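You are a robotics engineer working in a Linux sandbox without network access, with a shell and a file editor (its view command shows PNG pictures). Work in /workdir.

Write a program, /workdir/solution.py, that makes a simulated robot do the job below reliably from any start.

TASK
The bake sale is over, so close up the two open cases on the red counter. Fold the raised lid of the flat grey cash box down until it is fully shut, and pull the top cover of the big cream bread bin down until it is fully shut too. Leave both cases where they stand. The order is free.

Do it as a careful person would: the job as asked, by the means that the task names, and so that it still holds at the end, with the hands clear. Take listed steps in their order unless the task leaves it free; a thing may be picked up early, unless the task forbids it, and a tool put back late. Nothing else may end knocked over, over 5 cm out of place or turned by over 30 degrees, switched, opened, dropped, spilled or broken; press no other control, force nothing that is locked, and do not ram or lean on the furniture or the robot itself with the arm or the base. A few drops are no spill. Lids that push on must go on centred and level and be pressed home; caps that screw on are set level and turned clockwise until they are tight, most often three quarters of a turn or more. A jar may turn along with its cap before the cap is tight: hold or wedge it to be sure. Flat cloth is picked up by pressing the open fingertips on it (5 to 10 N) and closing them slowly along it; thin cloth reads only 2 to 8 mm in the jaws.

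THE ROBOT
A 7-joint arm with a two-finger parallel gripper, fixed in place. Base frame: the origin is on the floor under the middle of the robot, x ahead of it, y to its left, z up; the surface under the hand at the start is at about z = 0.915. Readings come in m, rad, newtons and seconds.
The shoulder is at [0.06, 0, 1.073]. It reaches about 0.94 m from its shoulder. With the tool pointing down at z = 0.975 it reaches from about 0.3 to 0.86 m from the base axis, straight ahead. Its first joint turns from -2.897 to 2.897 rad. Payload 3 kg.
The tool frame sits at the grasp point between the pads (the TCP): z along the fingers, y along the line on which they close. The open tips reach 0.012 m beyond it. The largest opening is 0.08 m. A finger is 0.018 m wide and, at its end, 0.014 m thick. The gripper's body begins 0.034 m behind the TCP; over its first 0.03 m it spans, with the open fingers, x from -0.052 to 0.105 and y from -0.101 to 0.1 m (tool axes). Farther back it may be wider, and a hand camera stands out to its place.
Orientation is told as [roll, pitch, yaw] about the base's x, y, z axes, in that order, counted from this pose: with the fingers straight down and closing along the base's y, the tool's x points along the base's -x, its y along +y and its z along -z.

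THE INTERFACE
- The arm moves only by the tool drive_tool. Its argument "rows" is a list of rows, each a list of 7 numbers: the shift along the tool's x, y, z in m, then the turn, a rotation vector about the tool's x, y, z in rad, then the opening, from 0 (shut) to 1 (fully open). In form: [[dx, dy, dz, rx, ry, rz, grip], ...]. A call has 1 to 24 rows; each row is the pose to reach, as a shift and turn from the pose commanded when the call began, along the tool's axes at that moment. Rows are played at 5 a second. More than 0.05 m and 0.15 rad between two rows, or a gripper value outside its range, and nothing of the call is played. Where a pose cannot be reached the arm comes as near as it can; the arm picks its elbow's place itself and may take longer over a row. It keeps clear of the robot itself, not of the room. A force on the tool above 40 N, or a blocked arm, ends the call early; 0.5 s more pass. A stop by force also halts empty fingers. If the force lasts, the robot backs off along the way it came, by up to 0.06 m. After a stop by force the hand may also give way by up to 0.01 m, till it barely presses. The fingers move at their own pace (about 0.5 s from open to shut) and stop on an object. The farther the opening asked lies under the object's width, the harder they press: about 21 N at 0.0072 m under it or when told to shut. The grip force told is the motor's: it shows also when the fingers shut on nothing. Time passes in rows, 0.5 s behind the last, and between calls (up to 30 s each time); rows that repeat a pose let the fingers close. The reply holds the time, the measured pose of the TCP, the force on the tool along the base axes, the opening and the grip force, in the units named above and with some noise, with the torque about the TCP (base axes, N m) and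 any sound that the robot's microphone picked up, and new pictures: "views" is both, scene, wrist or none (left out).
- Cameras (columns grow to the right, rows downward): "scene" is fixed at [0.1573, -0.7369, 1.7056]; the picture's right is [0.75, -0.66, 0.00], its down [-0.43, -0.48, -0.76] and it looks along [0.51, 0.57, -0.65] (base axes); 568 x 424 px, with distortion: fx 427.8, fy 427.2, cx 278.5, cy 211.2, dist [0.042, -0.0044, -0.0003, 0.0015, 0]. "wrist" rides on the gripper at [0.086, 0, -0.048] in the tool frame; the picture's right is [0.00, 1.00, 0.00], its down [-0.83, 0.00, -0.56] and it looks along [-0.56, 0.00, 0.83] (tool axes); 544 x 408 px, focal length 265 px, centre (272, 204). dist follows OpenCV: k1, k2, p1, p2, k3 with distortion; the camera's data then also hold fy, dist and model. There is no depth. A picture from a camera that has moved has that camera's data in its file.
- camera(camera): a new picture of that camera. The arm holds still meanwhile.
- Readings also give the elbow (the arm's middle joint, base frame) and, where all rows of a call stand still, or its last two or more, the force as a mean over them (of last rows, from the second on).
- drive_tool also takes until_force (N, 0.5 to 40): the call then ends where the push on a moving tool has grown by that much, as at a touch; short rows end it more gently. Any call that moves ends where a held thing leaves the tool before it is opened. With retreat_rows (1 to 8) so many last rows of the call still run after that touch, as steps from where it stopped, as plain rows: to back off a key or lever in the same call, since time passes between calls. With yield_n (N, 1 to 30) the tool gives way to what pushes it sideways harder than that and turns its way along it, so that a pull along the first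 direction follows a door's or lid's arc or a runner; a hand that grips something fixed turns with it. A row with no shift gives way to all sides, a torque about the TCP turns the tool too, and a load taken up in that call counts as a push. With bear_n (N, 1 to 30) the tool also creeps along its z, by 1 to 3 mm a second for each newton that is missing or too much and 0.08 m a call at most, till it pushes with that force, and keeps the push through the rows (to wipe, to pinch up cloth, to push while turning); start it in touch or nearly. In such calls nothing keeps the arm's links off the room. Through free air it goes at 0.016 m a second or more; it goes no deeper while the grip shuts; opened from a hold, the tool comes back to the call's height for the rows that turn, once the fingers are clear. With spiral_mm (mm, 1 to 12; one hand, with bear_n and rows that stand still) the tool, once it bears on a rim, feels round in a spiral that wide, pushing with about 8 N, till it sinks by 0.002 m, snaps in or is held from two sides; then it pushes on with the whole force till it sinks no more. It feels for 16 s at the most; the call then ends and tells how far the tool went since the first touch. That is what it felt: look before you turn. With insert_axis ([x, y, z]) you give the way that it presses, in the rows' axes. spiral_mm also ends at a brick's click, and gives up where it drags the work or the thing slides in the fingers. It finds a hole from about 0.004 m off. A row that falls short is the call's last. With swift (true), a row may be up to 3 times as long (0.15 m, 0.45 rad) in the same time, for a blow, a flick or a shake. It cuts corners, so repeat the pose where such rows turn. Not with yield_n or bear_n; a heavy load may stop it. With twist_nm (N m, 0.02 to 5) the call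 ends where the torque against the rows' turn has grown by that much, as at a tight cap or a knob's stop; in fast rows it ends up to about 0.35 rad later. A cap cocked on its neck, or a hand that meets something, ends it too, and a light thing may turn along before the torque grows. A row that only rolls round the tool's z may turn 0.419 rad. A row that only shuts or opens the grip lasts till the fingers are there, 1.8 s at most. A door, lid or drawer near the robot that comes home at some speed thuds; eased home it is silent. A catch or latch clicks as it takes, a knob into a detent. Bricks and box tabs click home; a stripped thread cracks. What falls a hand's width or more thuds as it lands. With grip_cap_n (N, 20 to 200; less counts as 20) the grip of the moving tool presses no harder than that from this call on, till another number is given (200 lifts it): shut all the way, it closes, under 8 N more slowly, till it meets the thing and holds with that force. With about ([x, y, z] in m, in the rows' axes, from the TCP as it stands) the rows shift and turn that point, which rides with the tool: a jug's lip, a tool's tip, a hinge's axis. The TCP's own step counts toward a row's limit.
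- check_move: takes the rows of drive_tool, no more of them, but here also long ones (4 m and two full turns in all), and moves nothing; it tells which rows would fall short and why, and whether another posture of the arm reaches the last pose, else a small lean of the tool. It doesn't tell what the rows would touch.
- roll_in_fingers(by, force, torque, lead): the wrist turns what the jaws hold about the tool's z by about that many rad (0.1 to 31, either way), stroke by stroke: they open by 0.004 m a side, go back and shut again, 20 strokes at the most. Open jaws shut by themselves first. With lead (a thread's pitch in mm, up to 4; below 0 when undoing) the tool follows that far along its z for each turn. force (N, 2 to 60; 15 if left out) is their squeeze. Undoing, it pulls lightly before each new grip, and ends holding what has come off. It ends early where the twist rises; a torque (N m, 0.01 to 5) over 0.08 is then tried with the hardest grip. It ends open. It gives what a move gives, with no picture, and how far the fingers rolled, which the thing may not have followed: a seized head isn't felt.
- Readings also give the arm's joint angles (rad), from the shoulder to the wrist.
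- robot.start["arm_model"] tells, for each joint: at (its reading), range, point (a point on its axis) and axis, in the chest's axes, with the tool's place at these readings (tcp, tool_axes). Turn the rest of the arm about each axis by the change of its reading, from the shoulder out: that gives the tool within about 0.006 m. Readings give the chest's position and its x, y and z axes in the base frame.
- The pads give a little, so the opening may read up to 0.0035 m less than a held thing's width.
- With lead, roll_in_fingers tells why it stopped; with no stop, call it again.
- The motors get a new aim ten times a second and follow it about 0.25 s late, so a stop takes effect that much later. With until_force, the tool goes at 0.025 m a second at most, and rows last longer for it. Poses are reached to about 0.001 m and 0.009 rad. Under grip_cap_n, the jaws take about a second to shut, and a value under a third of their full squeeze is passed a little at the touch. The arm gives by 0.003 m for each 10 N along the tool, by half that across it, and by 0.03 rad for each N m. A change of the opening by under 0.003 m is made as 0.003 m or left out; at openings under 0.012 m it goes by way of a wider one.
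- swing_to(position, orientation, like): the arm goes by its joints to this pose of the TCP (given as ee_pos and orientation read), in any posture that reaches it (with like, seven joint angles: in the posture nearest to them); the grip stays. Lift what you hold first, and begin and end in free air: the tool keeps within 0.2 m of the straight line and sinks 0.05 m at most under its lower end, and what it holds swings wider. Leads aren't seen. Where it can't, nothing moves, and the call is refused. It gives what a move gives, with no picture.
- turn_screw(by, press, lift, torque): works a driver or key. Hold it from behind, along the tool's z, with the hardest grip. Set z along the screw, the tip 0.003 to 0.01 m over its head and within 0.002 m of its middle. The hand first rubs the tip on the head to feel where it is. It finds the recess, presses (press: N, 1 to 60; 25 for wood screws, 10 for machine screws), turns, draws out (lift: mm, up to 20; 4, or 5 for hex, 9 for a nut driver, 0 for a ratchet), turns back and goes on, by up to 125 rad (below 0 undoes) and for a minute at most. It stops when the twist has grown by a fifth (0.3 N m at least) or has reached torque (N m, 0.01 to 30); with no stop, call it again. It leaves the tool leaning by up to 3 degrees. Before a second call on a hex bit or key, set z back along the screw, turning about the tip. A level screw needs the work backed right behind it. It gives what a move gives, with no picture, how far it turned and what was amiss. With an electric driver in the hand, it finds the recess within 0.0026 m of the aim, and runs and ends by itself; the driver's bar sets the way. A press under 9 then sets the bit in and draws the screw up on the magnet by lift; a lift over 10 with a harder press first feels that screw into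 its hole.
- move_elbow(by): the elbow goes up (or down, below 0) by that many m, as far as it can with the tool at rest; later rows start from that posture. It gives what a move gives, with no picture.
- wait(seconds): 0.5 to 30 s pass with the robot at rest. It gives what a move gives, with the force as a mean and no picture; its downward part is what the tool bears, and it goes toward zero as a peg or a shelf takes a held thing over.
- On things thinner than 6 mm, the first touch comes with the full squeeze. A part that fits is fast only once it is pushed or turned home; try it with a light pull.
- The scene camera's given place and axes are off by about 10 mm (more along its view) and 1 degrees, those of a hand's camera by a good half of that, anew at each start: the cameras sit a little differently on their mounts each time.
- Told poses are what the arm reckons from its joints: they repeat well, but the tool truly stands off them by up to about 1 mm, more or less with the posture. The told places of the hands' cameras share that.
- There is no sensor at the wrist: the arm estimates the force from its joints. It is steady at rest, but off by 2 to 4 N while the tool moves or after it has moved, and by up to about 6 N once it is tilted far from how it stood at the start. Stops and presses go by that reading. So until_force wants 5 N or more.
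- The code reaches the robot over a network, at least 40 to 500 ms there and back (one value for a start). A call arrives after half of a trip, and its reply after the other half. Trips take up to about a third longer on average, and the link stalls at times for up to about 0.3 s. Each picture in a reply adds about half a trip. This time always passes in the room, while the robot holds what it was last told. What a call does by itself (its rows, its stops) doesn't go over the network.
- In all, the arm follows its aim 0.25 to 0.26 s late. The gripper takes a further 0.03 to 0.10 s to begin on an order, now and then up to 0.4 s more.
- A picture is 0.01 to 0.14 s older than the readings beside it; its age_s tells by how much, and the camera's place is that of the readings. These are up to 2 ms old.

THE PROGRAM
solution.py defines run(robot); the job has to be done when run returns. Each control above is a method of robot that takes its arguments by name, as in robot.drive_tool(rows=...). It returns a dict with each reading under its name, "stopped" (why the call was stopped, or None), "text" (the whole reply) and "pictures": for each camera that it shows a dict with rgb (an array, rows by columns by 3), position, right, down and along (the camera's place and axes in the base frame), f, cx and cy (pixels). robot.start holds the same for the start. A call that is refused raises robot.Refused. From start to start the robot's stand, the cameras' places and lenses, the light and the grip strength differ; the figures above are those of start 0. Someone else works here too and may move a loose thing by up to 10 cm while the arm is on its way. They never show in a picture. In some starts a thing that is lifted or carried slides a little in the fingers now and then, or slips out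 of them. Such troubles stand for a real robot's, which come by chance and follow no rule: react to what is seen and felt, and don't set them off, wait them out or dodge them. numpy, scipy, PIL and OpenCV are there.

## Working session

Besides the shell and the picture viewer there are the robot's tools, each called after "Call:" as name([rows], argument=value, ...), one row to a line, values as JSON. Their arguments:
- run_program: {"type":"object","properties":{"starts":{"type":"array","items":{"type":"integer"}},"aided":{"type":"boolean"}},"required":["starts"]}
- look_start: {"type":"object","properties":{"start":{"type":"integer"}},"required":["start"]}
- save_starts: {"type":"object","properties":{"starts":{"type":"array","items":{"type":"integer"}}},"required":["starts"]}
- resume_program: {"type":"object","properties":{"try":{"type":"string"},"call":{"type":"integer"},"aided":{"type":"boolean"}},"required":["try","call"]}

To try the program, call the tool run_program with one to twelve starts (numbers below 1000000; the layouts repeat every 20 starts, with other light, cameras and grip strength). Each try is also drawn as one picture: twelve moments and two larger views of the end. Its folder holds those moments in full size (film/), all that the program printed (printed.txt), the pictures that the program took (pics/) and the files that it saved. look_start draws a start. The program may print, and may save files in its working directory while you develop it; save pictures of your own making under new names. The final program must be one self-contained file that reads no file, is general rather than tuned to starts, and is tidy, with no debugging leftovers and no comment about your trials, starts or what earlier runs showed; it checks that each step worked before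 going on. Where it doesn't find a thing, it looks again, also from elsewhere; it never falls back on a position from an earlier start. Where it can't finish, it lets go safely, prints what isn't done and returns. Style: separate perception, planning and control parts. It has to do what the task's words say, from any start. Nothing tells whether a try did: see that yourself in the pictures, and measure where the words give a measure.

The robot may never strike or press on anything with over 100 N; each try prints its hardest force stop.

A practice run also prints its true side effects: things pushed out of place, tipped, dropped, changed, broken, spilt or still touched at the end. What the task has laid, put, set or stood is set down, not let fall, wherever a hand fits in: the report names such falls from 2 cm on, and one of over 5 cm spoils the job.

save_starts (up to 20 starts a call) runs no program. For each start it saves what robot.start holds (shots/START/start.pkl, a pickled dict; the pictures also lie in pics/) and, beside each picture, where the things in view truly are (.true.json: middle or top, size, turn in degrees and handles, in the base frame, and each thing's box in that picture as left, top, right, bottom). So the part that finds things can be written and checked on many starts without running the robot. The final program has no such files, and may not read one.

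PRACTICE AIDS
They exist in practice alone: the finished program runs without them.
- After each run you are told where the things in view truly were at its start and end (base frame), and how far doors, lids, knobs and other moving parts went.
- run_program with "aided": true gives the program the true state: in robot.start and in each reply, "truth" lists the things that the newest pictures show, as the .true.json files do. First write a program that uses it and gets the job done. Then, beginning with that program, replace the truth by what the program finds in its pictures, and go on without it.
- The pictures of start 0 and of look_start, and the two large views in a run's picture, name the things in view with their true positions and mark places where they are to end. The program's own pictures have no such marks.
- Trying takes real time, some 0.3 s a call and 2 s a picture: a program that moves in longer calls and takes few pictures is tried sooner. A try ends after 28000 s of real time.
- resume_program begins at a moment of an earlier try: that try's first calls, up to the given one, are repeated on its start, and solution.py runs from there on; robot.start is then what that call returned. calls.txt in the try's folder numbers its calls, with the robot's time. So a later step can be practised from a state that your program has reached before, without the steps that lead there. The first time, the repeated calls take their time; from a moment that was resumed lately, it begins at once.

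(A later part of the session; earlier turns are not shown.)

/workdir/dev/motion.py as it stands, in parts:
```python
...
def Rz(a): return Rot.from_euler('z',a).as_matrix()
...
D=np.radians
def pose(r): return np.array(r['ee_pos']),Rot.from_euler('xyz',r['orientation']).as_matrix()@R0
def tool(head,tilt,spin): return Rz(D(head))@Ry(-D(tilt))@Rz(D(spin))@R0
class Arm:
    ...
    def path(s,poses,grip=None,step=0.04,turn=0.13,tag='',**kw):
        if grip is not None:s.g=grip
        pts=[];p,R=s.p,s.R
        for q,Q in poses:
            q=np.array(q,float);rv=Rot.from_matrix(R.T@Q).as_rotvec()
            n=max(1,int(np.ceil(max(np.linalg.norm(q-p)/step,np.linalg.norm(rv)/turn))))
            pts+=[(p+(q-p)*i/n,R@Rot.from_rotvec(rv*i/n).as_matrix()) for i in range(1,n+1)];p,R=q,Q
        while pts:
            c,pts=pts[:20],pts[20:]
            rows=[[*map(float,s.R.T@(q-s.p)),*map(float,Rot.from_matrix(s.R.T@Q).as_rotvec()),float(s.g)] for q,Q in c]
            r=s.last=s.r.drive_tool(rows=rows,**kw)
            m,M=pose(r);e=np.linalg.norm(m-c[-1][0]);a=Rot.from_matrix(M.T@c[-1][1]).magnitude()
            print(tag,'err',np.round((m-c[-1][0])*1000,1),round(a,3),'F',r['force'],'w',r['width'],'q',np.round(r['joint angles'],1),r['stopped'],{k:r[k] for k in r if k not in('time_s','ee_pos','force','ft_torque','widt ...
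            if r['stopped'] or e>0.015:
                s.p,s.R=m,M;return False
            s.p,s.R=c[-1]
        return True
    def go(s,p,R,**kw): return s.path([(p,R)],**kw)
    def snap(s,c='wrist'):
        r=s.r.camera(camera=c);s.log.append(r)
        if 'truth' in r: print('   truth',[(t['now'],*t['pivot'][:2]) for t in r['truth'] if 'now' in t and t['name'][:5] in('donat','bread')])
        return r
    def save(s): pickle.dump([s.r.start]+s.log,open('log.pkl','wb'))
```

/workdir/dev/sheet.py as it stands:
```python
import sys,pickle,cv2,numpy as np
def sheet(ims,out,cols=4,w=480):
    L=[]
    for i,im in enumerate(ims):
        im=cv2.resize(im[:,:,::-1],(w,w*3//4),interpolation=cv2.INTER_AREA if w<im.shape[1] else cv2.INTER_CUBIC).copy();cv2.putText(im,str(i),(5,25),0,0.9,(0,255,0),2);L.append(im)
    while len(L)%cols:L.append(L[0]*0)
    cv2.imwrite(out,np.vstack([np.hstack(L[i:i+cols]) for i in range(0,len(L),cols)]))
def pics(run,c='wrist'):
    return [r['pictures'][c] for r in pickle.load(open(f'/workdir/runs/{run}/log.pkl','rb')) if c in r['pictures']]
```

```bash
cd /workdir; cut -c1-200 runs/005_start0/printed.txt | head -58; cd dev; python3 -c "
from sheet import *
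P=pics('005_start0');Q=pics('005_start0','scene');print(len(P),len(Q))
sheet([p['rgb'] for p in [P[3],P[6],P[10],P[13],P[19],P[24],P[-3],P[-2],P[-1],Q[1],Q[3],Q[4]]],'../pics/a.jpg')"
```

```text
 err [0.  0.2 0.5] 0.003 F [-0.5, 1.0, -0.3] w 0.0801 q [-0.3 -0.3 -0.4  2.  -0.1  1.4 -0.6] None {}
   truth [(102.9, 0.786, -0.1), (65.0, 0.695, -0.51)]
 err [ 0.3 -0.7 -0.3] 0.008 F [-1.4, 0.5, -0.6] w 0.0801 q [ 0.2 -0.6 -0.8  2.3 -0.1  0.7 -2.1] None {}
   truth [(102.9, 0.786, -0.1), (65.0, 0.695, -0.51)]
 err [ 0.3  0.7 -0.1] 0.003 F [0.8, 2.9, 1.1] w 0.0801 q [ 0.9 -0.  -1.   2.2  0.6  0.1 -2.3] None {}
   truth [(102.9, 0.786, -0.1), (65.0, 0.695, -0.51)]
 err [0.6 0.1 0.1] 0.002 F [-0.2, 1.6, -0.2] w 0.0598 q [ 0.7  0.4 -0.9  1.9  1.1  0.3 -2.6] None {}
   truth [(102.9, 0.786, -0.1), (65.0, 0.695, -0.51)]
over err [-3.5  0.5  0.8] 0.004 F [-3.1, 3.4, 0.3] w 0.0598 q [ 0.6  0.5 -0.8  1.7  1.2  0.4 -2.5] stopped in row 2: the force on the tool changed by as much as was asked; the commanded pose now lies 
   truth [(102.9, 0.786, -0.1), (65.0, 0.695, -0.51)]
touch err [-3.7 -0.1 20.6] 0.003 F [0.4, 2.6, -1.9] w 0.0598 q [ 0.6  0.5 -0.8  1.7  1.2  0.4 -2.5] stopped in row 3: the force on the tool changed by as much as was asked; the commanded pose now lies
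   truth [(102.9, 0.786, -0.1), (65.0, 0.695, -0.51)]
   truth [(102.9, 0.786, -0.1), (65.0, 0.695, -0.51)]
touch at [-3.7 -0.1 16.6]
hook102 err [ 0.7  0.  -0.3] 0.003 F [2.1, 0.8, 1.3] w 0.0598 q [ 0.7  0.4 -0.9  1.8  1.1  0.4 -2.5] None {}
   truth [(102.9, 0.786, -0.1), (65.0, 0.695, -0.51)]
hook95 err [0.7 0.  0.4] 0.005 F [2.5, 0.4, 0.7] w 0.0598 q [ 0.8  0.4 -1.   1.9  0.9  0.5 -2.3] None {}
   truth [(102.9, 0.786, -0.1), (65.0, 0.695, -0.51)]
hook88 err [ 0.8  0.4 -0.2] 0.003 F [-0.5, 0.9, 0.0] w 0.0598 q [ 0.8  0.3 -1.   1.9  0.8  0.4 -2.3] None {}
   truth [(102.9, 0.786, -0.1), (65.0, 0.695, -0.51)]
hook84 err [ 0.3 -0.3  0.3] 0.003 F [0.0, 2.4, -0.6] w 0.0598 q [ 0.9  0.3 -1.1  2.   0.8  0.4 -2.3] None {}
   truth [(102.9, 0.786, -0.1), (65.0, 0.695, -0.51)]
hook80 err [0.4 0.3 0.2] 0.003 F [1.7, 1.2, 0.6] w 0.0598 q [ 1.   0.2 -1.1  2.   0.8  0.3 -2.3] None {}
   truth [(102.9, 0.786, -0.1), (65.0, 0.695, -0.51)]
hook75 err [0.6 0.5 0.2] 0.003 F [0.6, 2.6, 0.0] w 0.0598 q [ 1.   0.1 -1.2  2.1  0.7  0.3 -2.3] None {}
   truth [(102.9, 0.786, -0.1), (65.0, 0.695, -0.51)]
hook70 err [0.7 0.5 0.5] 0.002 F [1.6, 1.2, 0.6] w 0.0598 q [ 1.1  0.1 -1.3  2.2  0.6  0.2 -2.2] None {}
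   truth [(102.9, 0.786, -0.1), (65.0, 0.695, -0.51)]
   truth [(102.9, 0.786, -0.1), (65.0, 0.695, -0.51)]
wide err [-0.   0.5  0.1] 0.003 F [0.7, 2.8, -0.5] w 0.0801 q [ 1.1  0.1 -1.2  2.2  0.6  0.3 -2.2] None {}
   truth [(102.9, 0.786, -0.1), (65.0, 0.695, -0.51)]
lower40 err [ 0.6  0.9 -0. ] 0.002 F [1.5, 2.0, 0.4] w 0.0801 q [ 1.1  0.  -1.2  2.2  0.5  0.2 -2.2] None {}
   truth [(102.9, 0.786, -0.1), (65.0, 0.695, -0.51)]
lower30 err [0.4 0.4 0.6] 0.003 F [0.0, 3.4, 1.4] w 0.0801 q [ 1.1 -0.  -1.2  2.3  0.6  0.1 -2.2] None {}
   truth [(102.9, 0.786, -0.1), (65.0, 0.695, -0.51)]
lower20 err [-0.  -0.1 -0.1] 0.003 F [2.6, 1.6, 3.0] w 0.0801 q [ 1.1  0.1 -1.2  2.3  0.9  0.1 -2.5] None {}
   truth [(102.9, 0.786, -0.1), (65.0, 0.695, -0.51)]
lower12 err [-0.1  0.5  0.2] 0.003 F [0.5, 1.5, -0.4] w 0.0801 q [ 1.   0.1 -1.1  2.3  1.2  0.1 -2.7] None {}
   truth [(102.9, 0.786, -0.1), (65.0, 0.695, -0.51)]
lower7 err [0.1 0.1 0.9] 0.003 F [1.7, 0.4, 0.6] w 0.0801 q [ 0.9  0.1 -1.   2.3  1.3  0.1 -2.9] None {}
   truth [(102.9, 0.786, -0.1), (65.0, 0.695, -0.51)]
   truth [(102.9, 0.786, -0.1), (65.0, 0.695, -0.51)]
lower3.5 err [0.3 0.8 0.6] 0.002 F [-0.1, 1.9, 1.4] w 0.0801 q [ 0.9  0.1 -1.   2.3  1.4  0.1 -2.9] None {}
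   truth [(102.9, 0.786, -0.1), (65.0, 0.695, -0.51)]
lower0.5 err [0.1 0.4 0.1] 0.002 F [1.3, 0.8, -0.9] w 0.0801 q [ 0.9  0.1 -1.   2.3  1.5  0.1 -3. ] None {}
   truth [(102.9, 0.786, -0.1), (65.0, 0.695, -0.51)]
lower-0.5 err [ 0.4 -0.1  0.7] 0.002 F [1.8, 0.2, 0.2] w 0.0801 q [ 0.9  0.1 -1.   2.3  1.5  0.1 -3.1] None {}
   truth [(102.9, 0.786, -0.1), (65.0, 0.695, -0.51)]
lower0 err [0.1 0.7 0.4] 0.003 F [1.6, -0.1, -0.4] w 0.0801 q [ 0.9  0.  -1.   2.4  1.5  0.  -3.1] None {}
   truth [(102.9, 0.786, -0.1), (65.0, 0.695, -0.51)]
 err [-0.1  0.6  0.1] 0.008 F [0.6, 1.6, -0.7] w 0.0801 q [ 0.2 -0.2 -0.4  2.4 -0.   0.5 -1.7] None {}
   truth [(102.9, 0.786, -0.1), (65.0, 0.695, -0.51)]
 err [ 0.2 -0.2 -0.3] 0.007 F [-1.7, 1.1, 2.5] w 0.0 q [ 0.3  0.1 -0.5  2.1  0.1  0.8 -1.8] None {}
press err [0.3 0.7 0.1] 0.004 F [-0.2, 3.3, 0.6] w 0.0 q [ 0.3  0.1 -0.4  2.2  0.1  0.7 -1.8] None {}
   truth [(102.9, 0.786, -0.1), (65.0, 0.695, -0.51)]
[-0.1477  0.0007  0.0251]
 err [0.1 0.5 0.4] 0.006 F [0.8, 2.9, 0.1] w 0.0 q [ 0.3  0.1 -0.4  2.1  0.1  0.8 -1.8] None {}
 err [0.3 0.9 0.6] 0.004 F [0.5, 2.6, -0.7] w 0.0801 q [ 0.1 -0.5 -0.7  2.3 -0.   0.7 -2.2] None {}
31 5
```

View /workdir/pics/a.jpg

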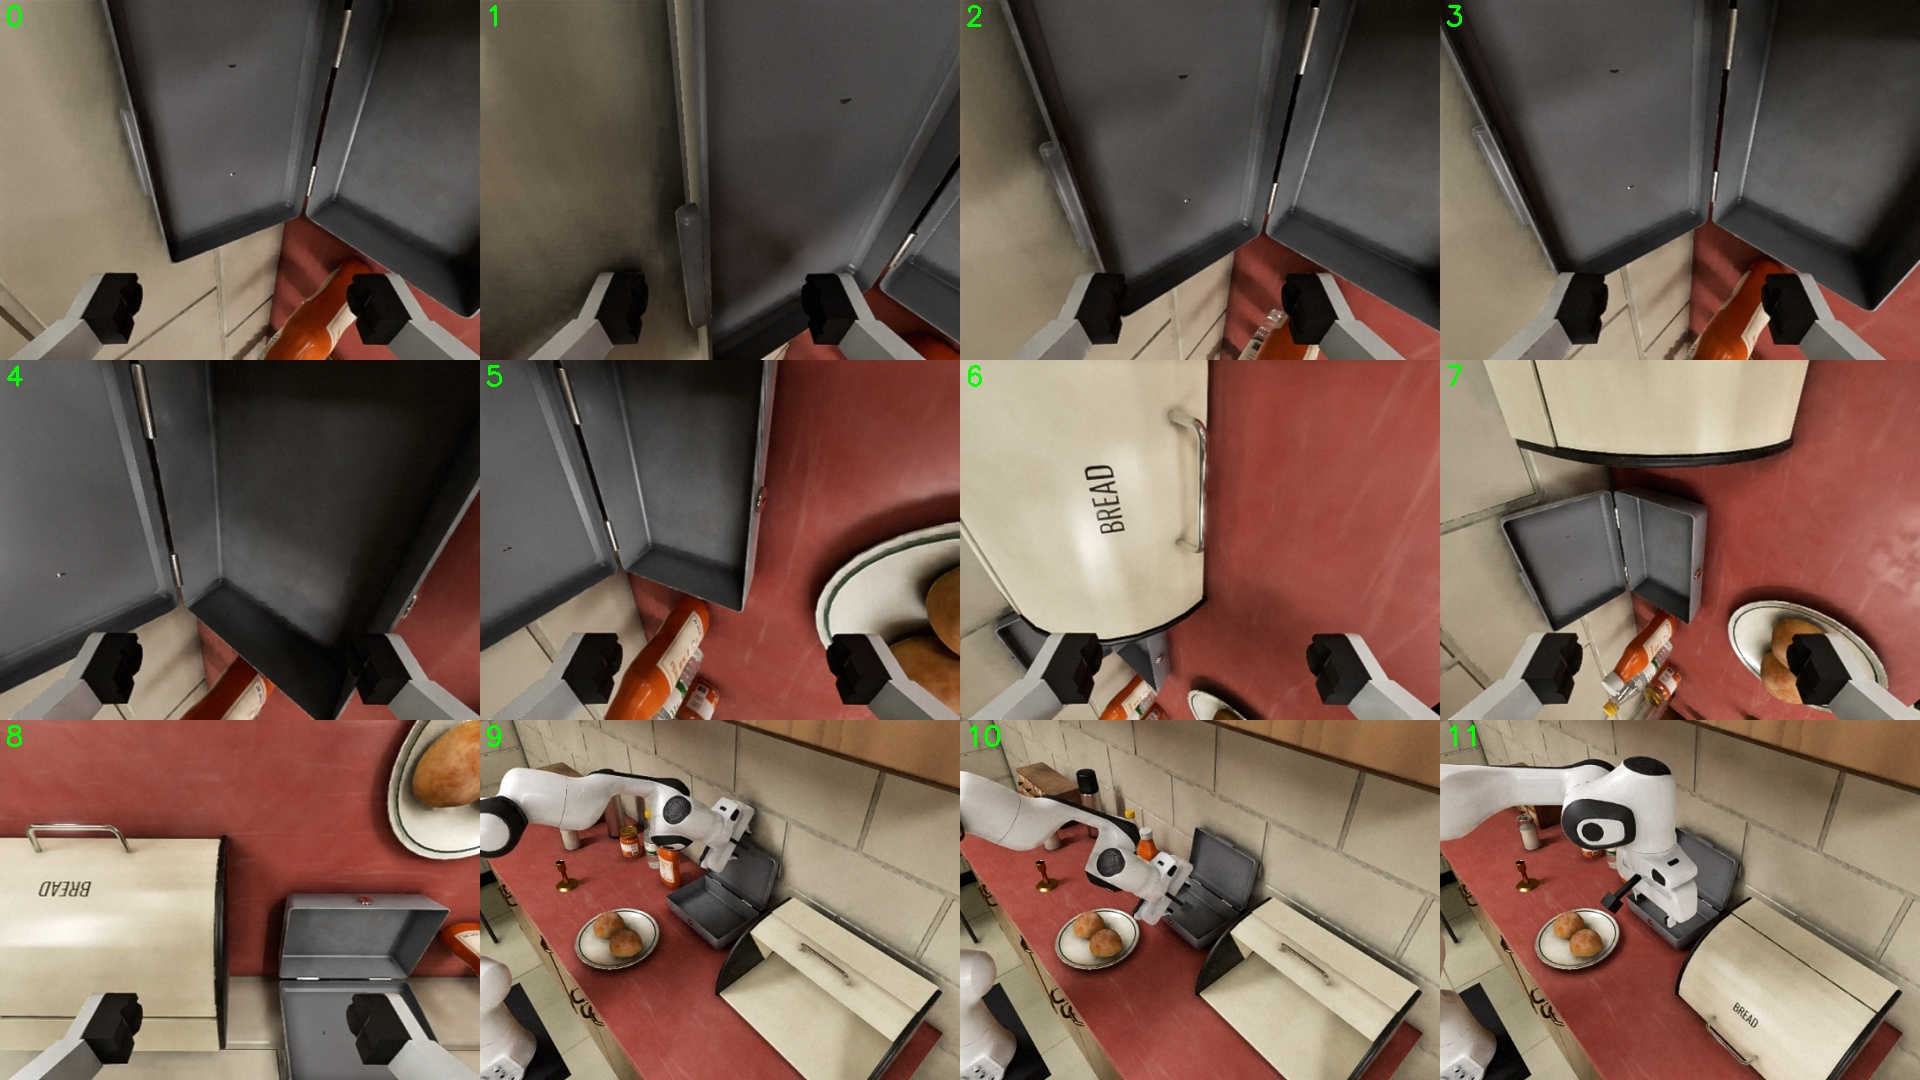

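```bash
cd /workdir; python3 - <<'E'
s=open('dev/motion.py').read()
i=s.index("            print(tag,");j=s.index("\n",i)
s=s[:i]+"            if tag or r['stopped']:print(tag,np.round((m-c[-1][0])*1000,1),'F',r['force'],'w',r['width'],'q',np.round(r['joint angles'][4:],1),(r['stopped'] or '')[:50],r.get('heard',''),[r[k] for k in r if 'reach' in k],end=' ' if tag else '\\n')"+s[j:]
s=s.replace("def snap(s,c='wrist'):","def snap(s,c='wrist',q=0):").replace("if 'truth' in r:","if 'truth' in r and not q:").replace("'   truth',","")
open('dev/motion.py','w').write(s)
E
cat dev/motion.py > solution.py; cat >> solution.py <<'E'
def run(robot):
    a=Arm(robot)
    T={t['name']:t for t in robot.start['truth']}
    def fr(t):
        return np.array(t['pivot']),np.degrees(np.arctan2(-t['axis'][0],t['axis'][1]))
    o,h=fr(T['donation cash box lid']);o2,h2=fr(T['bread bin lid'])
    off=0 if abs(o[1]+.1)<.01 else {0:-.003,45:-.006,90:.004}[round(h)]
    print('off',off)
    W=lambda x,y,z:o+Rz(D(h))@[x,y,z]
    for p,t in (((-.38,-.2,.26),(0,10,0)),((-.22,0,.22),(0,20,0)),((-.25,-.12,.22),(0,35,90)),((-.22,-.1,.2),(0,50,150))):
        a.go(W(*p),tool(h+t[0],*t[1:]));a.snap(q=1)
    def fing(r,th,t,g,side):
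        R=tool(h,t,90);e=Rz(D(h))@[np.cos(D(t)),0,np.sin(D(t))]
        return W(-r*np.cos(D(th)),0,r*np.sin(D(th)))-side*g/2*e-0.012*R[:,2],R
    th0=np.degrees(np.arctan2(.170,-(.052+off)));r0=np.hypot(.17,.052+off)
    p,R=fing(r0,th0,52,.06,1);p0=p.copy()
    up=np.array([0,0,1.]);fw=Rz(D(h))@[1,0,0]
    a.go(p+.03*up-.12*fw,R);a.snap(q=1)
    a.go(p+.012*up-.02*fw,R,grip=.75);a.snap(q=1)
    if not a.go(p+.012*up,R,until_force=6,step=.003,tag='over'):
        p=a.p-.012*up-.002*fw;a.go(p+.012*up,R)
    a.snap()
    a.go(p-.008*up,R,until_force=5,step=.002,tag='touch');a.snap()
    d=Rz(D(-h))@(pose(a.last)[0]-p0);print('touch at',np.round(d*1000,1))
    r0=np.hypot(.17+d[2],.052+off+d[0])
    for th,t,dr in ((102,50,1),(95,44,1.5),(88,42,2),(82,42,2.5),(76,42,2.5),(70,42,2.5)):
        ok=a.go(*fing(r0-dr/1000,th,t,.06,1),step=0.005,until_force=20,tag=f'hook{th}');a.snap()
    a.go(*fing(.160,49,42,.08,-1),grip=1,step=.005,tag='wide');a.snap()
    for r,th in ((.16,35),(.16,20),(.16,7),(.168,3.5),(.175,.5),(.185,-.5),(.2,0)):
        ok=a.go(*fing(r,th,42,.08,-1),step=0.005 if th>5 else .002,until_force=15,tag=f'lower{th}');a.snap()
    a.go(W(-.2,0,.12),tool(h,25,90));a.snap()
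    R=tool(h,10,90)
    a.go(W(-.148,0,.06),R,grip=0)
    a.go(W(-.148,0,.025),R,until_force=15,step=.002,tag='press');a.snap();print(pose(a.last)[0]-o)
    a.go(W(-.148,0,.08),R)
    for p,t in (((-.25,-.12,.22),(0,35,90)),((-.22,0,.22),(0,20,0))):
        a.go(W(*p),tool(h+t[0],*t[1:]),grip=1);a.snap(q=1)
    a.snap('scene')
    a.save()
E
```

```text
(no output)
```

Call:
run_program(starts=[20,21,22,24], aided=true)

```text
start 20: the program ran to its end; ended at 55 s after 55 calls; force stops 0; side effects: none; picture: runs/006_start20/film.png
truly, at the start (base frame, m): donation cash box lid middle [0.827, -0.1, 1.051], turned to 102.9 degrees (shut 0.0, open 105.0); bread bin lid middle [0.744, -0.51, 1.07], turned to 65.0 degrees (shut 0.0, open 78.0)
truly, at the end (base frame, m): donation cash box lid middle [0.704, -0.1, 0.991], turned to -0.0 degrees (shut 0.0, open 105.0); bread bin lid middle [0.744, -0.51, 1.07], turned to 65.0 degrees (shut 0.0, open 78.0); bread roll middle [0.43, -0.046, 0.949]; burger sauce bottle flip lid middle [0.71, 0.13, 1.115], turned to -0.0 degrees (shut 0.0, open 150.0); donation cash box middle [0.707, -0.1, 0.942], turned -90.0 degrees; bread roll middle [0.43, 0.046, 0.949]; dinner plate middle [0.43, 0.0, 0.928], turned 180.0 degrees; burger sauce bottle middle [0.71, 0.13, 1.013], turned -90.0 degrees; place card drawer middle [0.498, -0.1, 0.78], slid to 0.0 (shut 0.0, open 0.36); water bottle middle [0.73, 0.25, 1.021], turned -90.0 degrees
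truly, parts that move: donation cash box lid turns from 0 (shut) to 105 (open) degrees: 102.9 at the start, -0 to 102.9 on the way, -0 at the end; bread bin lid turns from 0 (shut) to 78 (open) degrees: 65 at the start, 65 to 65 on the way, 65 at the end; burger sauce bottle flip lid turns from 0 (shut) to 150 (open) degrees: -0 at the start, -0 to -0 on the way, -0 at the end; place card drawer slides from 0 (shut) to 360 (open) mm: 0 at the start, 0 to 0 on the way, 0 at the end; ticket drawer slides from 0 (shut) to 360 (open) mm: 0 at the start, 0 to 0 on the way, 0 at the end
off 0
over [ 0.4 -0.3 -0.2] F [-1.6, -1.3, -4.6] w 0.0601 q [ 1.3  0.4 -2.6]   [] [(102.9, 0.786, -0.1), (65.0, 0.695, -0.51)]
touch [0.1 0.3 5.9] F [-0.1, -0.9, -1.2] w 0.0601 q [ 1.3  0.4 -2.7] stopped in row 10: the force on the tool changed b  [] [(102.9, 0.786, -0.1), (65.0, 0.695, -0.51)]
touch at [ 0.1  0.3 -2.1]
hook102 [-0.3 -0.3  0.5] F [2.0, -0.1, -3.6] w 0.0601 q [ 1.3  0.3 -2.6]   [] [(97.7, 0.786, -0.1), (65.0, 0.695, -0.51)]
hook95 [-0.4 -0.6 -0.4] F [1.6, -1.2, -0.6] w 0.0601 q [ 1.   0.4 -2.4]   [] [(90.6, 0.786, -0.1), (65.0, 0.695, -0.51)]
hook88 [ 0.1 -0.1 -0.2] F [1.9, -1.9, -2.3] w 0.0601 q [ 0.9  0.4 -2.4]   [] [(83.8, 0.786, -0.1), (65.0, 0.695, -0.51)]
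hook82 [ 0.2  0.3 -0.5] F [0.4, -1.3, -3.4] w 0.0601 q [ 0.9  0.4 -2.4]   [] [(77.7, 0.786, -0.1), (65.0, 0.695, -0.51)]
hook76 [ 0.   0.8 -1.4] F [0.0, -2.5, -1.1] w 0.0601 q [ 0.8  0.3 -2.4]   [] [(62.4, 0.786, -0.1), (65.0, 0.695, -0.51)]
hook70 [-0.1 -0.1 -0.2] F [-0.6, 0.5, -3.3] w 0.0601 q [ 0.7  0.3 -2.3]   [] [(49.3, 0.786, -0.1), (65.0, 0.695, -0.51)]
wide [ 0.3 -0.2 -0.6] F [-0.3, -0.4, -3.3] w 0.08 q [ 0.8  0.3 -2.3]   [] [(48.6, 0.786, -0.1), (65.0, 0.695, -0.51)]
lower35 [ 0.1  0.1 -0.9] F [0.2, -1.2, -2.2] w 0.08 q [ 0.7  0.2 -2.3]   [] [(35.4, 0.786, -0.1), (65.0, 0.695, -0.51)]
lower20 [-0.3 -0.1 -0.9] F [0.4, -1.2, -4.5] w 0.08 q [ 1.   0.1 -2.6]   [] [(21.2, 0.787, -0.1), (65.0, 0.695, -0.51)]
lower7 [ 0.  -0.1 -0.9] F [-1.1, -1.7, -2.4] w 0.08 q [ 1.4  0.1 -2.9]   [] [(8.3, 0.792, -0.101), (65.0, 0.695, -0.51)]
lower3.5 [ 0.6 -0.4 -1. ] F [0.4, -1.3, -4.3] w 0.08 q [ 1.5  0.1 -3. ]   [] [(2.7, 0.792, -0.101), (65.0, 0.695, -0.51)]
lower0.5 [ 0.4 -0.3 -0.4] F [0.9, -1.5, -1.6] w 0.08 q [ 1.6  0.1 -3.1]  click [] [(-0.0, 0.793, -0.101), (65.0, 0.695, -0.51)]
lower-0.5 [ 0.3 -0.2 -0.8] F [0.9, -2.2, -2.1] w 0.08 q [ 1.6  0.1 -3.1]   [] [(-0.0, 0.793, -0.101), (65.0, 0.695, -0.51)]
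lower0 [ 0.6 -0.2 -0.3] F [0.5, -2.6, -1.4] w 0.08 q [ 1.6  0.1 -3.2]   [] [(-0.0, 0.793, -0.101), (65.0, 0.695, -0.51)]
[(-0.0, 0.793, -0.101), (65.0, 0.695, -0.51)]
press [ 0.5 -0.2 17.2] F [-1.8, -0.6, 1.8] w 0.0 q [ 0.1  0.7 -1.8] stopped in row 14: the force on the tool changed b  [] [(-0.0, 0.793, -0.101), (65.0, 0.695, -0.51)]
[-0.1475 -0.0002  0.0422]
[(-0.0, 0.793, -0.101), (65.0, 0.695, -0.51)]

start 21: the program ran to its end; ended at 60 s after 56 calls; force stops 0; side effects: none; picture: runs/006_start21/film.png
truly, at the start (base frame, m): donation cash box lid middle [0.0, 0.827, 1.051], turned to 102.9 degrees (shut 0.0, open 105.0); bread bin lid middle [0.41, 0.744, 1.07], turned to 65.0 degrees (shut 0.0, open 78.0); bread roll middle [-0.054, 0.43, 0.949]; bread roll middle [-0.146, 0.43, 0.949]; dinner plate middle [-0.1, 0.43, 0.928], turned -90.0 degrees
truly, at the end (base frame, m): donation cash box lid middle [0.0, 0.699, 0.991], turned to -0.0 degrees (shut 0.0, open 105.0); bread bin lid middle [0.41, 0.744, 1.07], turned to 65.0 degrees (shut 0.0, open 78.0); burger sauce bottle flip lid middle [-0.23, 0.71, 1.115], turned to -0.0 degrees (shut 0.0, open 150.0); bread roll middle [-0.054, 0.43, 0.949]; donation cash box middle [0.0, 0.701, 0.942], turned 0.0 degrees; bread roll middle [-0.146, 0.43, 0.949]; dinner plate middle [-0.1, 0.43, 0.928], turned -90.0 degrees; burger sauce bottle middle [-0.23, 0.71, 1.013], turned 0.0 degrees; lid middle [-0.35, 0.73, 1.125], turned 0.0 degrees; place card drawer middle [0.0, 0.498, 0.78], slid to 0.0 (shut 0.0, open 0.36); water bottle middle [-0.35, 0.73, 1.021], turned 0.0 degrees
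truly, parts that move: donation cash box lid turns from 0 (shut) to 105 (open) degrees: 102.9 at the start, -0 to 102.9 on the way, -0 at the end; bread bin lid turns from 0 (shut) to 78 (open) degrees: 65 at the start, 65 to 65 on the way, 65 at the end; burger sauce bottle flip lid turns from 0 (shut) to 150 (open) degrees: -0 at the start, -0 to -0 on the way, -0 at the end; place card drawer slides from 0 (shut) to 360 (open) mm: 0 at the start, 0 to 0 on the way, 0 at the end; ticket drawer slides from 0 (shut) to 360 (open) mm: 0 at the start, 0 to 0 on the way, 0 at the end
off 0.004
over [-0.6 -1.4 -1.3] F [1.2, -1.8, 2.6] w 0.0598 q [-0.1  0.2 -1.4] stopped in row 7: the force on the tool changed by  [] [(102.9, 0.0, 0.786), (65.0, 0.41, 0.695)]
touch [0.  0.3 5.8] F [1.2, 0.6, 3.8] w 0.0603 q [-0.1  0.1 -1.4] stopped in row 11: the force on the tool changed b  [] [(102.9, 0.0, 0.786), (65.0, 0.41, 0.695)]
touch at [-3.1  0.6 -3.5]
hook102 [-0.4  0.1  0.8] F [1.8, 2.5, 5.3] w 0.0605 q [-0.1  0.2 -1.4]   [] [(97.5, 0.0, 0.786), (65.0, 0.41, 0.695)]
hook95 [0.  0.1 0. ] F [1.7, 1.2, 2.3] w 0.06 q [-0.1  0.3 -1.4]   [] [(90.6, 0.0, 0.786), (65.0, 0.41, 0.695)]
hook88 [ 0.  -0.3  0.1] F [2.3, 1.5, 2.4] w 0.06 q [-0.1  0.3 -1.4]   [] [(83.7, 0.0, 0.786), (65.0, 0.41, 0.695)]
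hook82 [ 0.2 -0.5  0.2] F [2.0, 0.4, 1.9] w 0.06 q [-0.1  0.3 -1.4]   [] [(77.7, 0.0, 0.786), (65.0, 0.41, 0.695)]
hook76 [ 0.2 -0.3  0.7] F [1.8, 0.3, 1.1] w 0.06 q [-0.2  0.3 -1.4]   [] [(60.0, 0.0, 0.786), (65.0, 0.41, 0.695)]
hook70 [ 0.3 -0.2  0.6] F [3.0, -0.9, 1.7] w 0.0603 q [-0.2  0.2 -1.3]   [] [(49.6, 0.0, 0.786), (65.0, 0.41, 0.695)]
wide [ 0.  -0.1  0.3] F [1.8, -3.0, 0.3] w 0.08 q [-0.2  0.3 -1.3]   [] [(49.0, 0.0, 0.786), (65.0, 0.41, 0.695)]
lower35 [ 0.1 -0.3  0.9] F [1.7, -0.6, 1.1] w 0.08 q [-0.2  0.2 -1.3]   [] [(36.0, 0.0, 0.786), (65.0, 0.41, 0.695)]
lower20 [0.4 0.2 0.6] F [1.5, -2.3, 0.3] w 0.08 q [-0.3  0.1 -1.2]   [] [(22.1, 0.0, 0.786), (65.0, 0.41, 0.695)]
lower7 [ 0.3 -0.1  0.4] F [2.1, -2.3, -0.1] w 0.08 q [-0.5 -0.  -1.1]   [] [(10.2, 0.0, 0.786), (65.0, 0.41, 0.695)]
lower3.5 [ 0.6 -0.8  0.7] F [2.6, -0.3, 0.6] w 0.08 q [-0.5 -0.1 -1. ]   [] [(5.2, 0.0, 0.786), (65.0, 0.41, 0.695)]
lower0.5 [ 0.6 -0.8  1.7] F [2.1, -0.5, 1.8] w 0.08 q [-0.6 -0.1 -1. ]  click [] [(-0.0, 0.0, 0.787), (65.0, 0.41, 0.695)]
lower-0.5 [ 0.8 -0.8  1.5] F [1.6, 0.1, 2.8] w 0.08 q [-0.6 -0.1 -0.9]   [] [(-0.0, 0.0, 0.787), (65.0, 0.41, 0.695)]
lower0 [ 0.5 -0.5  0.5] F [3.0, 1.4, 1.9] w 0.08 q [-0.7 -0.1 -0.9]   [] [(-0.0, 0.0, 0.787), (65.0, 0.41, 0.695)]
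[(-0.0, 0.0, 0.787), (65.0, 0.41, 0.695)]
press [ 0.7 -0.5 17.6] F [0.2, -1.4, 5.6] w 0.0 q [ 0.   0.8 -1.5] stopped in row 15: the force on the tool changed b  [] [(-0.0, 0.0, 0.787), (65.0, 0.41, 0.695)]
[ 0.0007 -0.1485  0.0426]
[(-0.0, 0.0, 0.787), (65.0, 0.41, 0.695)]

start 22: the program ran to its end; ended at 59 s after 55 calls; force stops 0; side effects: none; picture: runs/006_start22/film.png
truly, at the start (base frame, m): donation cash box lid middle [0.62, 0.55, 1.051], turned to 102.9 degrees (shut 0.0, open 105.0); bread bin lid middle [0.851, 0.201, 1.07], turned to 65.0 degrees (shut 0.0, open 78.0); burger sauce bottle flip lid middle [0.375, 0.629, 1.115], turned to -0.0 degrees (shut 0.0, open 150.0); bread roll middle [0.236, 0.372, 0.949]; bread roll middle [0.301, 0.307, 0.949]; lid middle [0.304, 0.728, 1.125], turned -45.0 degrees; dinner plate middle [0.269, 0.339, 0.928], turned -135.0 degrees
truly, at the end (base frame, m): donation cash box lid middle [0.62, 0.549, 1.051], turned to 102.9 degrees (shut 0.0, open 105.0); bread bin lid middle [0.851, 0.201, 1.07], turned to 65.0 degrees (shut 0.0, open 78.0); burger sauce bottle flip lid middle [0.375, 0.629, 1.115], turned to -0.0 degrees (shut 0.0, open 150.0); bread roll middle [0.301, 0.307, 0.949]; donation cash box middle [0.53, 0.459, 0.941], turned -45.0 degrees; bread roll middle [0.236, 0.372, 0.949]; dinner plate middle [0.269, 0.339, 0.928], turned -135.0 degrees; burger sauce bottle middle [0.375, 0.629, 1.013], turned -45.0 degrees; place card drawer middle [0.387, 0.317, 0.78], slid to 0.0 (shut 0.0, open 0.36); water bottle middle [0.304, 0.728, 1.021], turned -45.0 degrees
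truly, parts that move: donation cash box lid turns from 0 (shut) to 105 (open) degrees: 102.9 at the start, 102.9 to 102.9 on the way, 102.9 at the end; bread bin lid turns from 0 (shut) to 78 (open) degrees: 65 at the start, 65 to 65 on the way, 65 at the end; burger sauce bottle flip lid turns from 0 (shut) to 150 (open) degrees: -0 at the start, -0 to -0 on the way, -0 at the end; place card drawer slides from 0 (shut) to 360 (open) mm: 0 at the start, 0 to 0 on the way, 0 at the end; ticket drawer slides from 0 (shut) to 360 (open) mm: 0 at the start, 0 to 0 on the way, 0 at the end
off -0.006
over [ 0.1 -0.6  0.7] F [-0.1, -1.2, -1.5] w 0.06 q [-1.5  0.5 -0.7]   [] [(102.9, 0.591, 0.52), (65.0, 0.817, 0.166)]
touch [-0.4  0.1  8.4] F [1.1, 0.4, 0.0] w 0.0601 q [-1.6  0.5 -0.7] stopped in row 9: the force on the tool changed by  [] [(102.9, 0.591, 0.52), (65.0, 0.817, 0.166)]
touch at [-0.2  0.4  0.4]
hook102 [ 0.1 -0.6 -0. ] F [0.7, -0.4, -1.2] w 0.06 q [-1.5  0.6 -0.7]   [] [(102.9, 0.591, 0.52), (65.0, 0.817, 0.166)]
hook95 [ 0.6  0.3 -0.5] F [0.5, 0.6, -1.6] w 0.06 q [-1.4  0.7 -0.8]   [] [(102.9, 0.591, 0.52), (65.0, 0.817, 0.166)]
hook88 [ 0.1 -0.2 -0.2] F [1.5, -1.4, -2.2] w 0.06 q [-1.3  0.7 -0.8]   [] [(102.9, 0.591, 0.52), (65.0, 0.817, 0.166)]
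hook82 [ 0.9 -0.4 -0.2] F [-0.4, -1.6, -0.7] w 0.06 q [-1.3  0.7 -0.8]   [] [(102.9, 0.591, 0.52), (65.0, 0.817, 0.166)]
hook76 [ 0.4 -0.3  0.1] F [0.0, -0.7, -1.2] w 0.06 q [-1.3  0.6 -0.8]   [] [(102.9, 0.591, 0.52), (65.0, 0.817, 0.166)]
hook70 [ 0.6 -0.7 -0.1] F [1.9, -2.0, -0.8] w 0.06 q [-1.3  0.6 -0.7]   [] [(102.9, 0.591, 0.52), (65.0, 0.817, 0.166)]
wide [ 0.7 -0.4 -0.1] F [1.8, -0.6, -0.9] w 0.08 q [-1.3  0.6 -0.8]   [] [(102.9, 0.591, 0.52), (65.0, 0.817, 0.166)]
lower35 [ 0.2 -0.1  0.1] F [2.2, -0.1, -0.4] w 0.08 q [-1.4  0.6 -0.7]   [] [(102.9, 0.591, 0.52), (65.0, 0.817, 0.166)]
lower20 [-0.  -0.5  0.2] F [3.1, 0.3, -1.3] w 0.08 q [-1.5  0.5 -0.6]   [] [(102.9, 0.591, 0.52), (65.0, 0.817, 0.166)]
lower7 [-0.3 -0.7  0. ] F [2.5, -1.4, -0.2] w 0.08 q [-1.6  0.5 -0.5]   [] [(102.9, 0.591, 0.52), (65.0, 0.817, 0.166)]
lower3.5 [ 0.2 -0.3 -0.1] F [1.7, -0.1, -0.9] w 0.08 q [-1.7  0.5 -0.4]   [] [(102.9, 0.591, 0.52), (65.0, 0.817, 0.166)]
lower0.5 [-0.2 -0.   0.2] F [1.7, -1.1, -1.6] w 0.08 q [-1.7  0.4 -0.4]   [] [(102.9, 0.591, 0.52), (65.0, 0.817, 0.166)]
lower-0.5 [ 0.3 -0.3  0.1] F [1.6, -1.4, -2.7] w 0.08 q [-1.7  0.4 -0.4]   [] [(102.9, 0.591, 0.52), (65.0, 0.817, 0.166)]
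lower0 [-0.3 -0.7  0.3] F [-0.2, -3.3, -0.8] w 0.08 q [-1.7  0.4 -0.3]   [] [(102.9, 0.591, 0.52), (65.0, 0.817, 0.166)]
[(102.9, 0.591, 0.52), (65.0, 0.817, 0.166)]
press [ 0.1 -0.2  0.1] F [1.6, -0.1, 0.3] w 0.0 q [-1.  1. -1.]   [] [(102.9, 0.591, 0.52), (65.0, 0.817, 0.166)]
[-0.1046 -0.1049  0.0251]
[(102.9, 0.591, 0.52), (65.0, 0.817, 0.166)]

start 24: the program ran to its end; ended at 78 s after 55 calls; force stops 0; side effects: none; picture: runs/006_start24/film.png
truly, at the start (base frame, m): donation cash box lid middle [0.827, 0.0, 1.051], turned to 102.9 degrees (shut 0.0, open 105.0); bread bin lid middle [0.744, -0.41, 1.07], turned to 65.0 degrees (shut 0.0, open 78.0)
truly, at the end (base frame, m): donation cash box lid middle [0.827, 0.0, 1.051], turned to 102.9 degrees (shut 0.0, open 105.0); bread bin lid middle [0.744, -0.41, 1.07], turned to 65.0 degrees (shut 0.0, open 78.0); burger sauce bottle flip lid middle [0.71, 0.23, 1.115], turned to -0.0 degrees (shut 0.0, open 150.0); bread roll middle [0.43, 0.053, 0.949]; donation cash box middle [0.7, 0.0, 0.942], turned -90.0 degrees; bread roll middle [0.43, 0.146, 0.949]; dinner plate middle [0.43, 0.1, 0.928], turned 180.0 degrees; burger sauce bottle middle [0.71, 0.23, 1.013], turned -90.0 degrees; lid middle [0.73, 0.35, 1.125], turned -90.0 degrees; place card drawer middle [0.498, 0.0, 0.78], slid to 0.0 (shut 0.0, open 0.36); water bottle middle [0.73, 0.35, 1.021], turned -90.0 degrees
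truly, parts that move: donation cash box lid turns from 0 (shut) to 105 (open) degrees: 102.9 at the start, 102.9 to 102.9 on the way, 102.9 at the end; bread bin lid turns from 0 (shut) to 78 (open) degrees: 65 at the start, 65 to 65 on the way, 65 at the end; burger sauce bottle flip lid turns from 0 (shut) to 150 (open) degrees: -0 at the start, -0 to -0 on the way, -0 at the end; place card drawer slides from 0 (shut) to 360 (open) mm: 0 at the start, 0 to 0 on the way, 0 at the end
off -0.003
over [-0.2  0.4 -0.4] F [-2.1, 0.2, 1.4] w 0.0599 q [ 0.3  0.  -1.8]   [] [(102.9, 0.786, 0.0), (65.0, 0.695, -0.41)]
touch [-0.5  0.9  8.1] F [-0.9, -0.4, 4.1] w 0.0601 q [ 0.3  0.  -1.8] stopped in row 9: the force on the tool changed by  [] [(102.9, 0.786, 0.0), (65.0, 0.695, -0.41)]
touch at [-0.5  0.9  0.1]
hook102 [-0.4  0.  -0.5] F [-0.7, 0.9, 0.5] w 0.0599 q [ 0.2  0.1 -1.8]   [] [(102.9, 0.786, 0.0), (65.0, 0.695, -0.41)]
hook95 [-0.1 -0.7 -0.3] F [-0.3, 1.2, 2.3] w 0.0599 q [ 0.2  0.2 -1.7]   [] [(102.9, 0.786, 0.0), (65.0, 0.695, -0.41)]
hook88 [-0.1  0.1 -0.4] F [0.9, 1.4, 2.3] w 0.0599 q [ 0.1  0.2 -1.6]   [] [(102.9, 0.786, 0.0), (65.0, 0.695, -0.41)]
hook82 [-0.7 -0.3 -0.2] F [-0.3, 0.9, 1.2] w 0.0599 q [ 0.1  0.2 -1.6]   [] [(102.9, 0.786, 0.0), (65.0, 0.695, -0.41)]
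hook76 [ 0.1 -0.1 -0.9] F [1.9, 0.9, 2.5] w 0.0599 q [ 0.   0.2 -1.6]   [] [(102.9, 0.786, 0.0), (65.0, 0.695, -0.41)]
hook70 [-0.2 -0.5 -0.2] F [1.8, 0.3, 2.2] w 0.0599 q [-0.   0.2 -1.6]   [] [(102.9, 0.786, 0.0), (65.0, 0.695, -0.41)]
wide [ 0.4  0.3 -0.5] F [-1.4, -0.6, 0.2] w 0.0799 q [-0.   0.2 -1.6]   [] [(102.9, 0.786, 0.0), (65.0, 0.695, -0.41)]
lower35 [-0.3 -0.2 -1.1] F [0.4, 0.2, 2.6] w 0.0799 q [-0.   0.1 -1.5]   [] [(102.9, 0.786, 0.0), (65.0, 0.695, -0.41)]
lower20 [-0.2 -0.  -0.7] F [0.9, 0.7, 0.8] w 0.0799 q [-0.1 -0.  -1.5]   [] [(102.9, 0.786, 0.0), (65.0, 0.695, -0.41)]
lower7 [ 0.2 -0.3 -0.4] F [0.6, 1.1, 2.2] w 0.0799 q [ 0.1 -0.1 -1.7]   [] [(102.9, 0.786, 0.0), (65.0, 0.695, -0.41)]
lower3.5 [ 0.2 -0.4 -0.1] F [0.3, 0.0, 1.2] w 0.0799 q [ 0.1 -0.1 -1.7]   [] [(102.9, 0.786, 0.0), (65.0, 0.695, -0.41)]
lower0.5 [-0.  -0.9 -0.5] F [-0.1, 0.4, 2.1] w 0.0799 q [ 0.1 -0.2 -1.6]   [] [(102.9, 0.786, 0.0), (65.0, 0.695, -0.41)]
lower-0.5 [-0.   0.   0.1] F [0.2, 0.6, 1.2] w 0.0799 q [ 0.1 -0.2 -1.6]   [] [(102.9, 0.786, 0.0), (65.0, 0.695, -0.41)]
lower0 [ 0.1 -0.4 -0.9] F [1.8, 0.5, 0.5] w 0.0799 q [ 0.  -0.2 -1.6]   [] [(102.9, 0.786, 0.0), (65.0, 0.695, -0.41)]
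[(102.9, 0.786, 0.0), (65.0, 0.695, -0.41)]
press [ 0.3 -0.5  0. ] F [0.5, 1.6, 2.5] w 0.0 q [-0.   0.7 -1.6]   [] [(102.9, 0.786, 0.0), (65.0, 0.695, -0.41)]
[-0.1477 -0.0005  0.025 ]
[(102.9, 0.786, 0.0), (65.0, 0.695, -0.41)]
```

```bash
cd /workdir/dev; python3 -c "
from sheet import *
P=pics('006_start21');Q=pics('006_start21','scene')
sheet([p['rgb'] for p in [P[1],P[2],P[3],P[4],P[5],P[6],P[8],P[14],P[-4],P[-2],P[-1],Q[-1]]],'../pics/a.jpg')"
```

```text
(no output)
```

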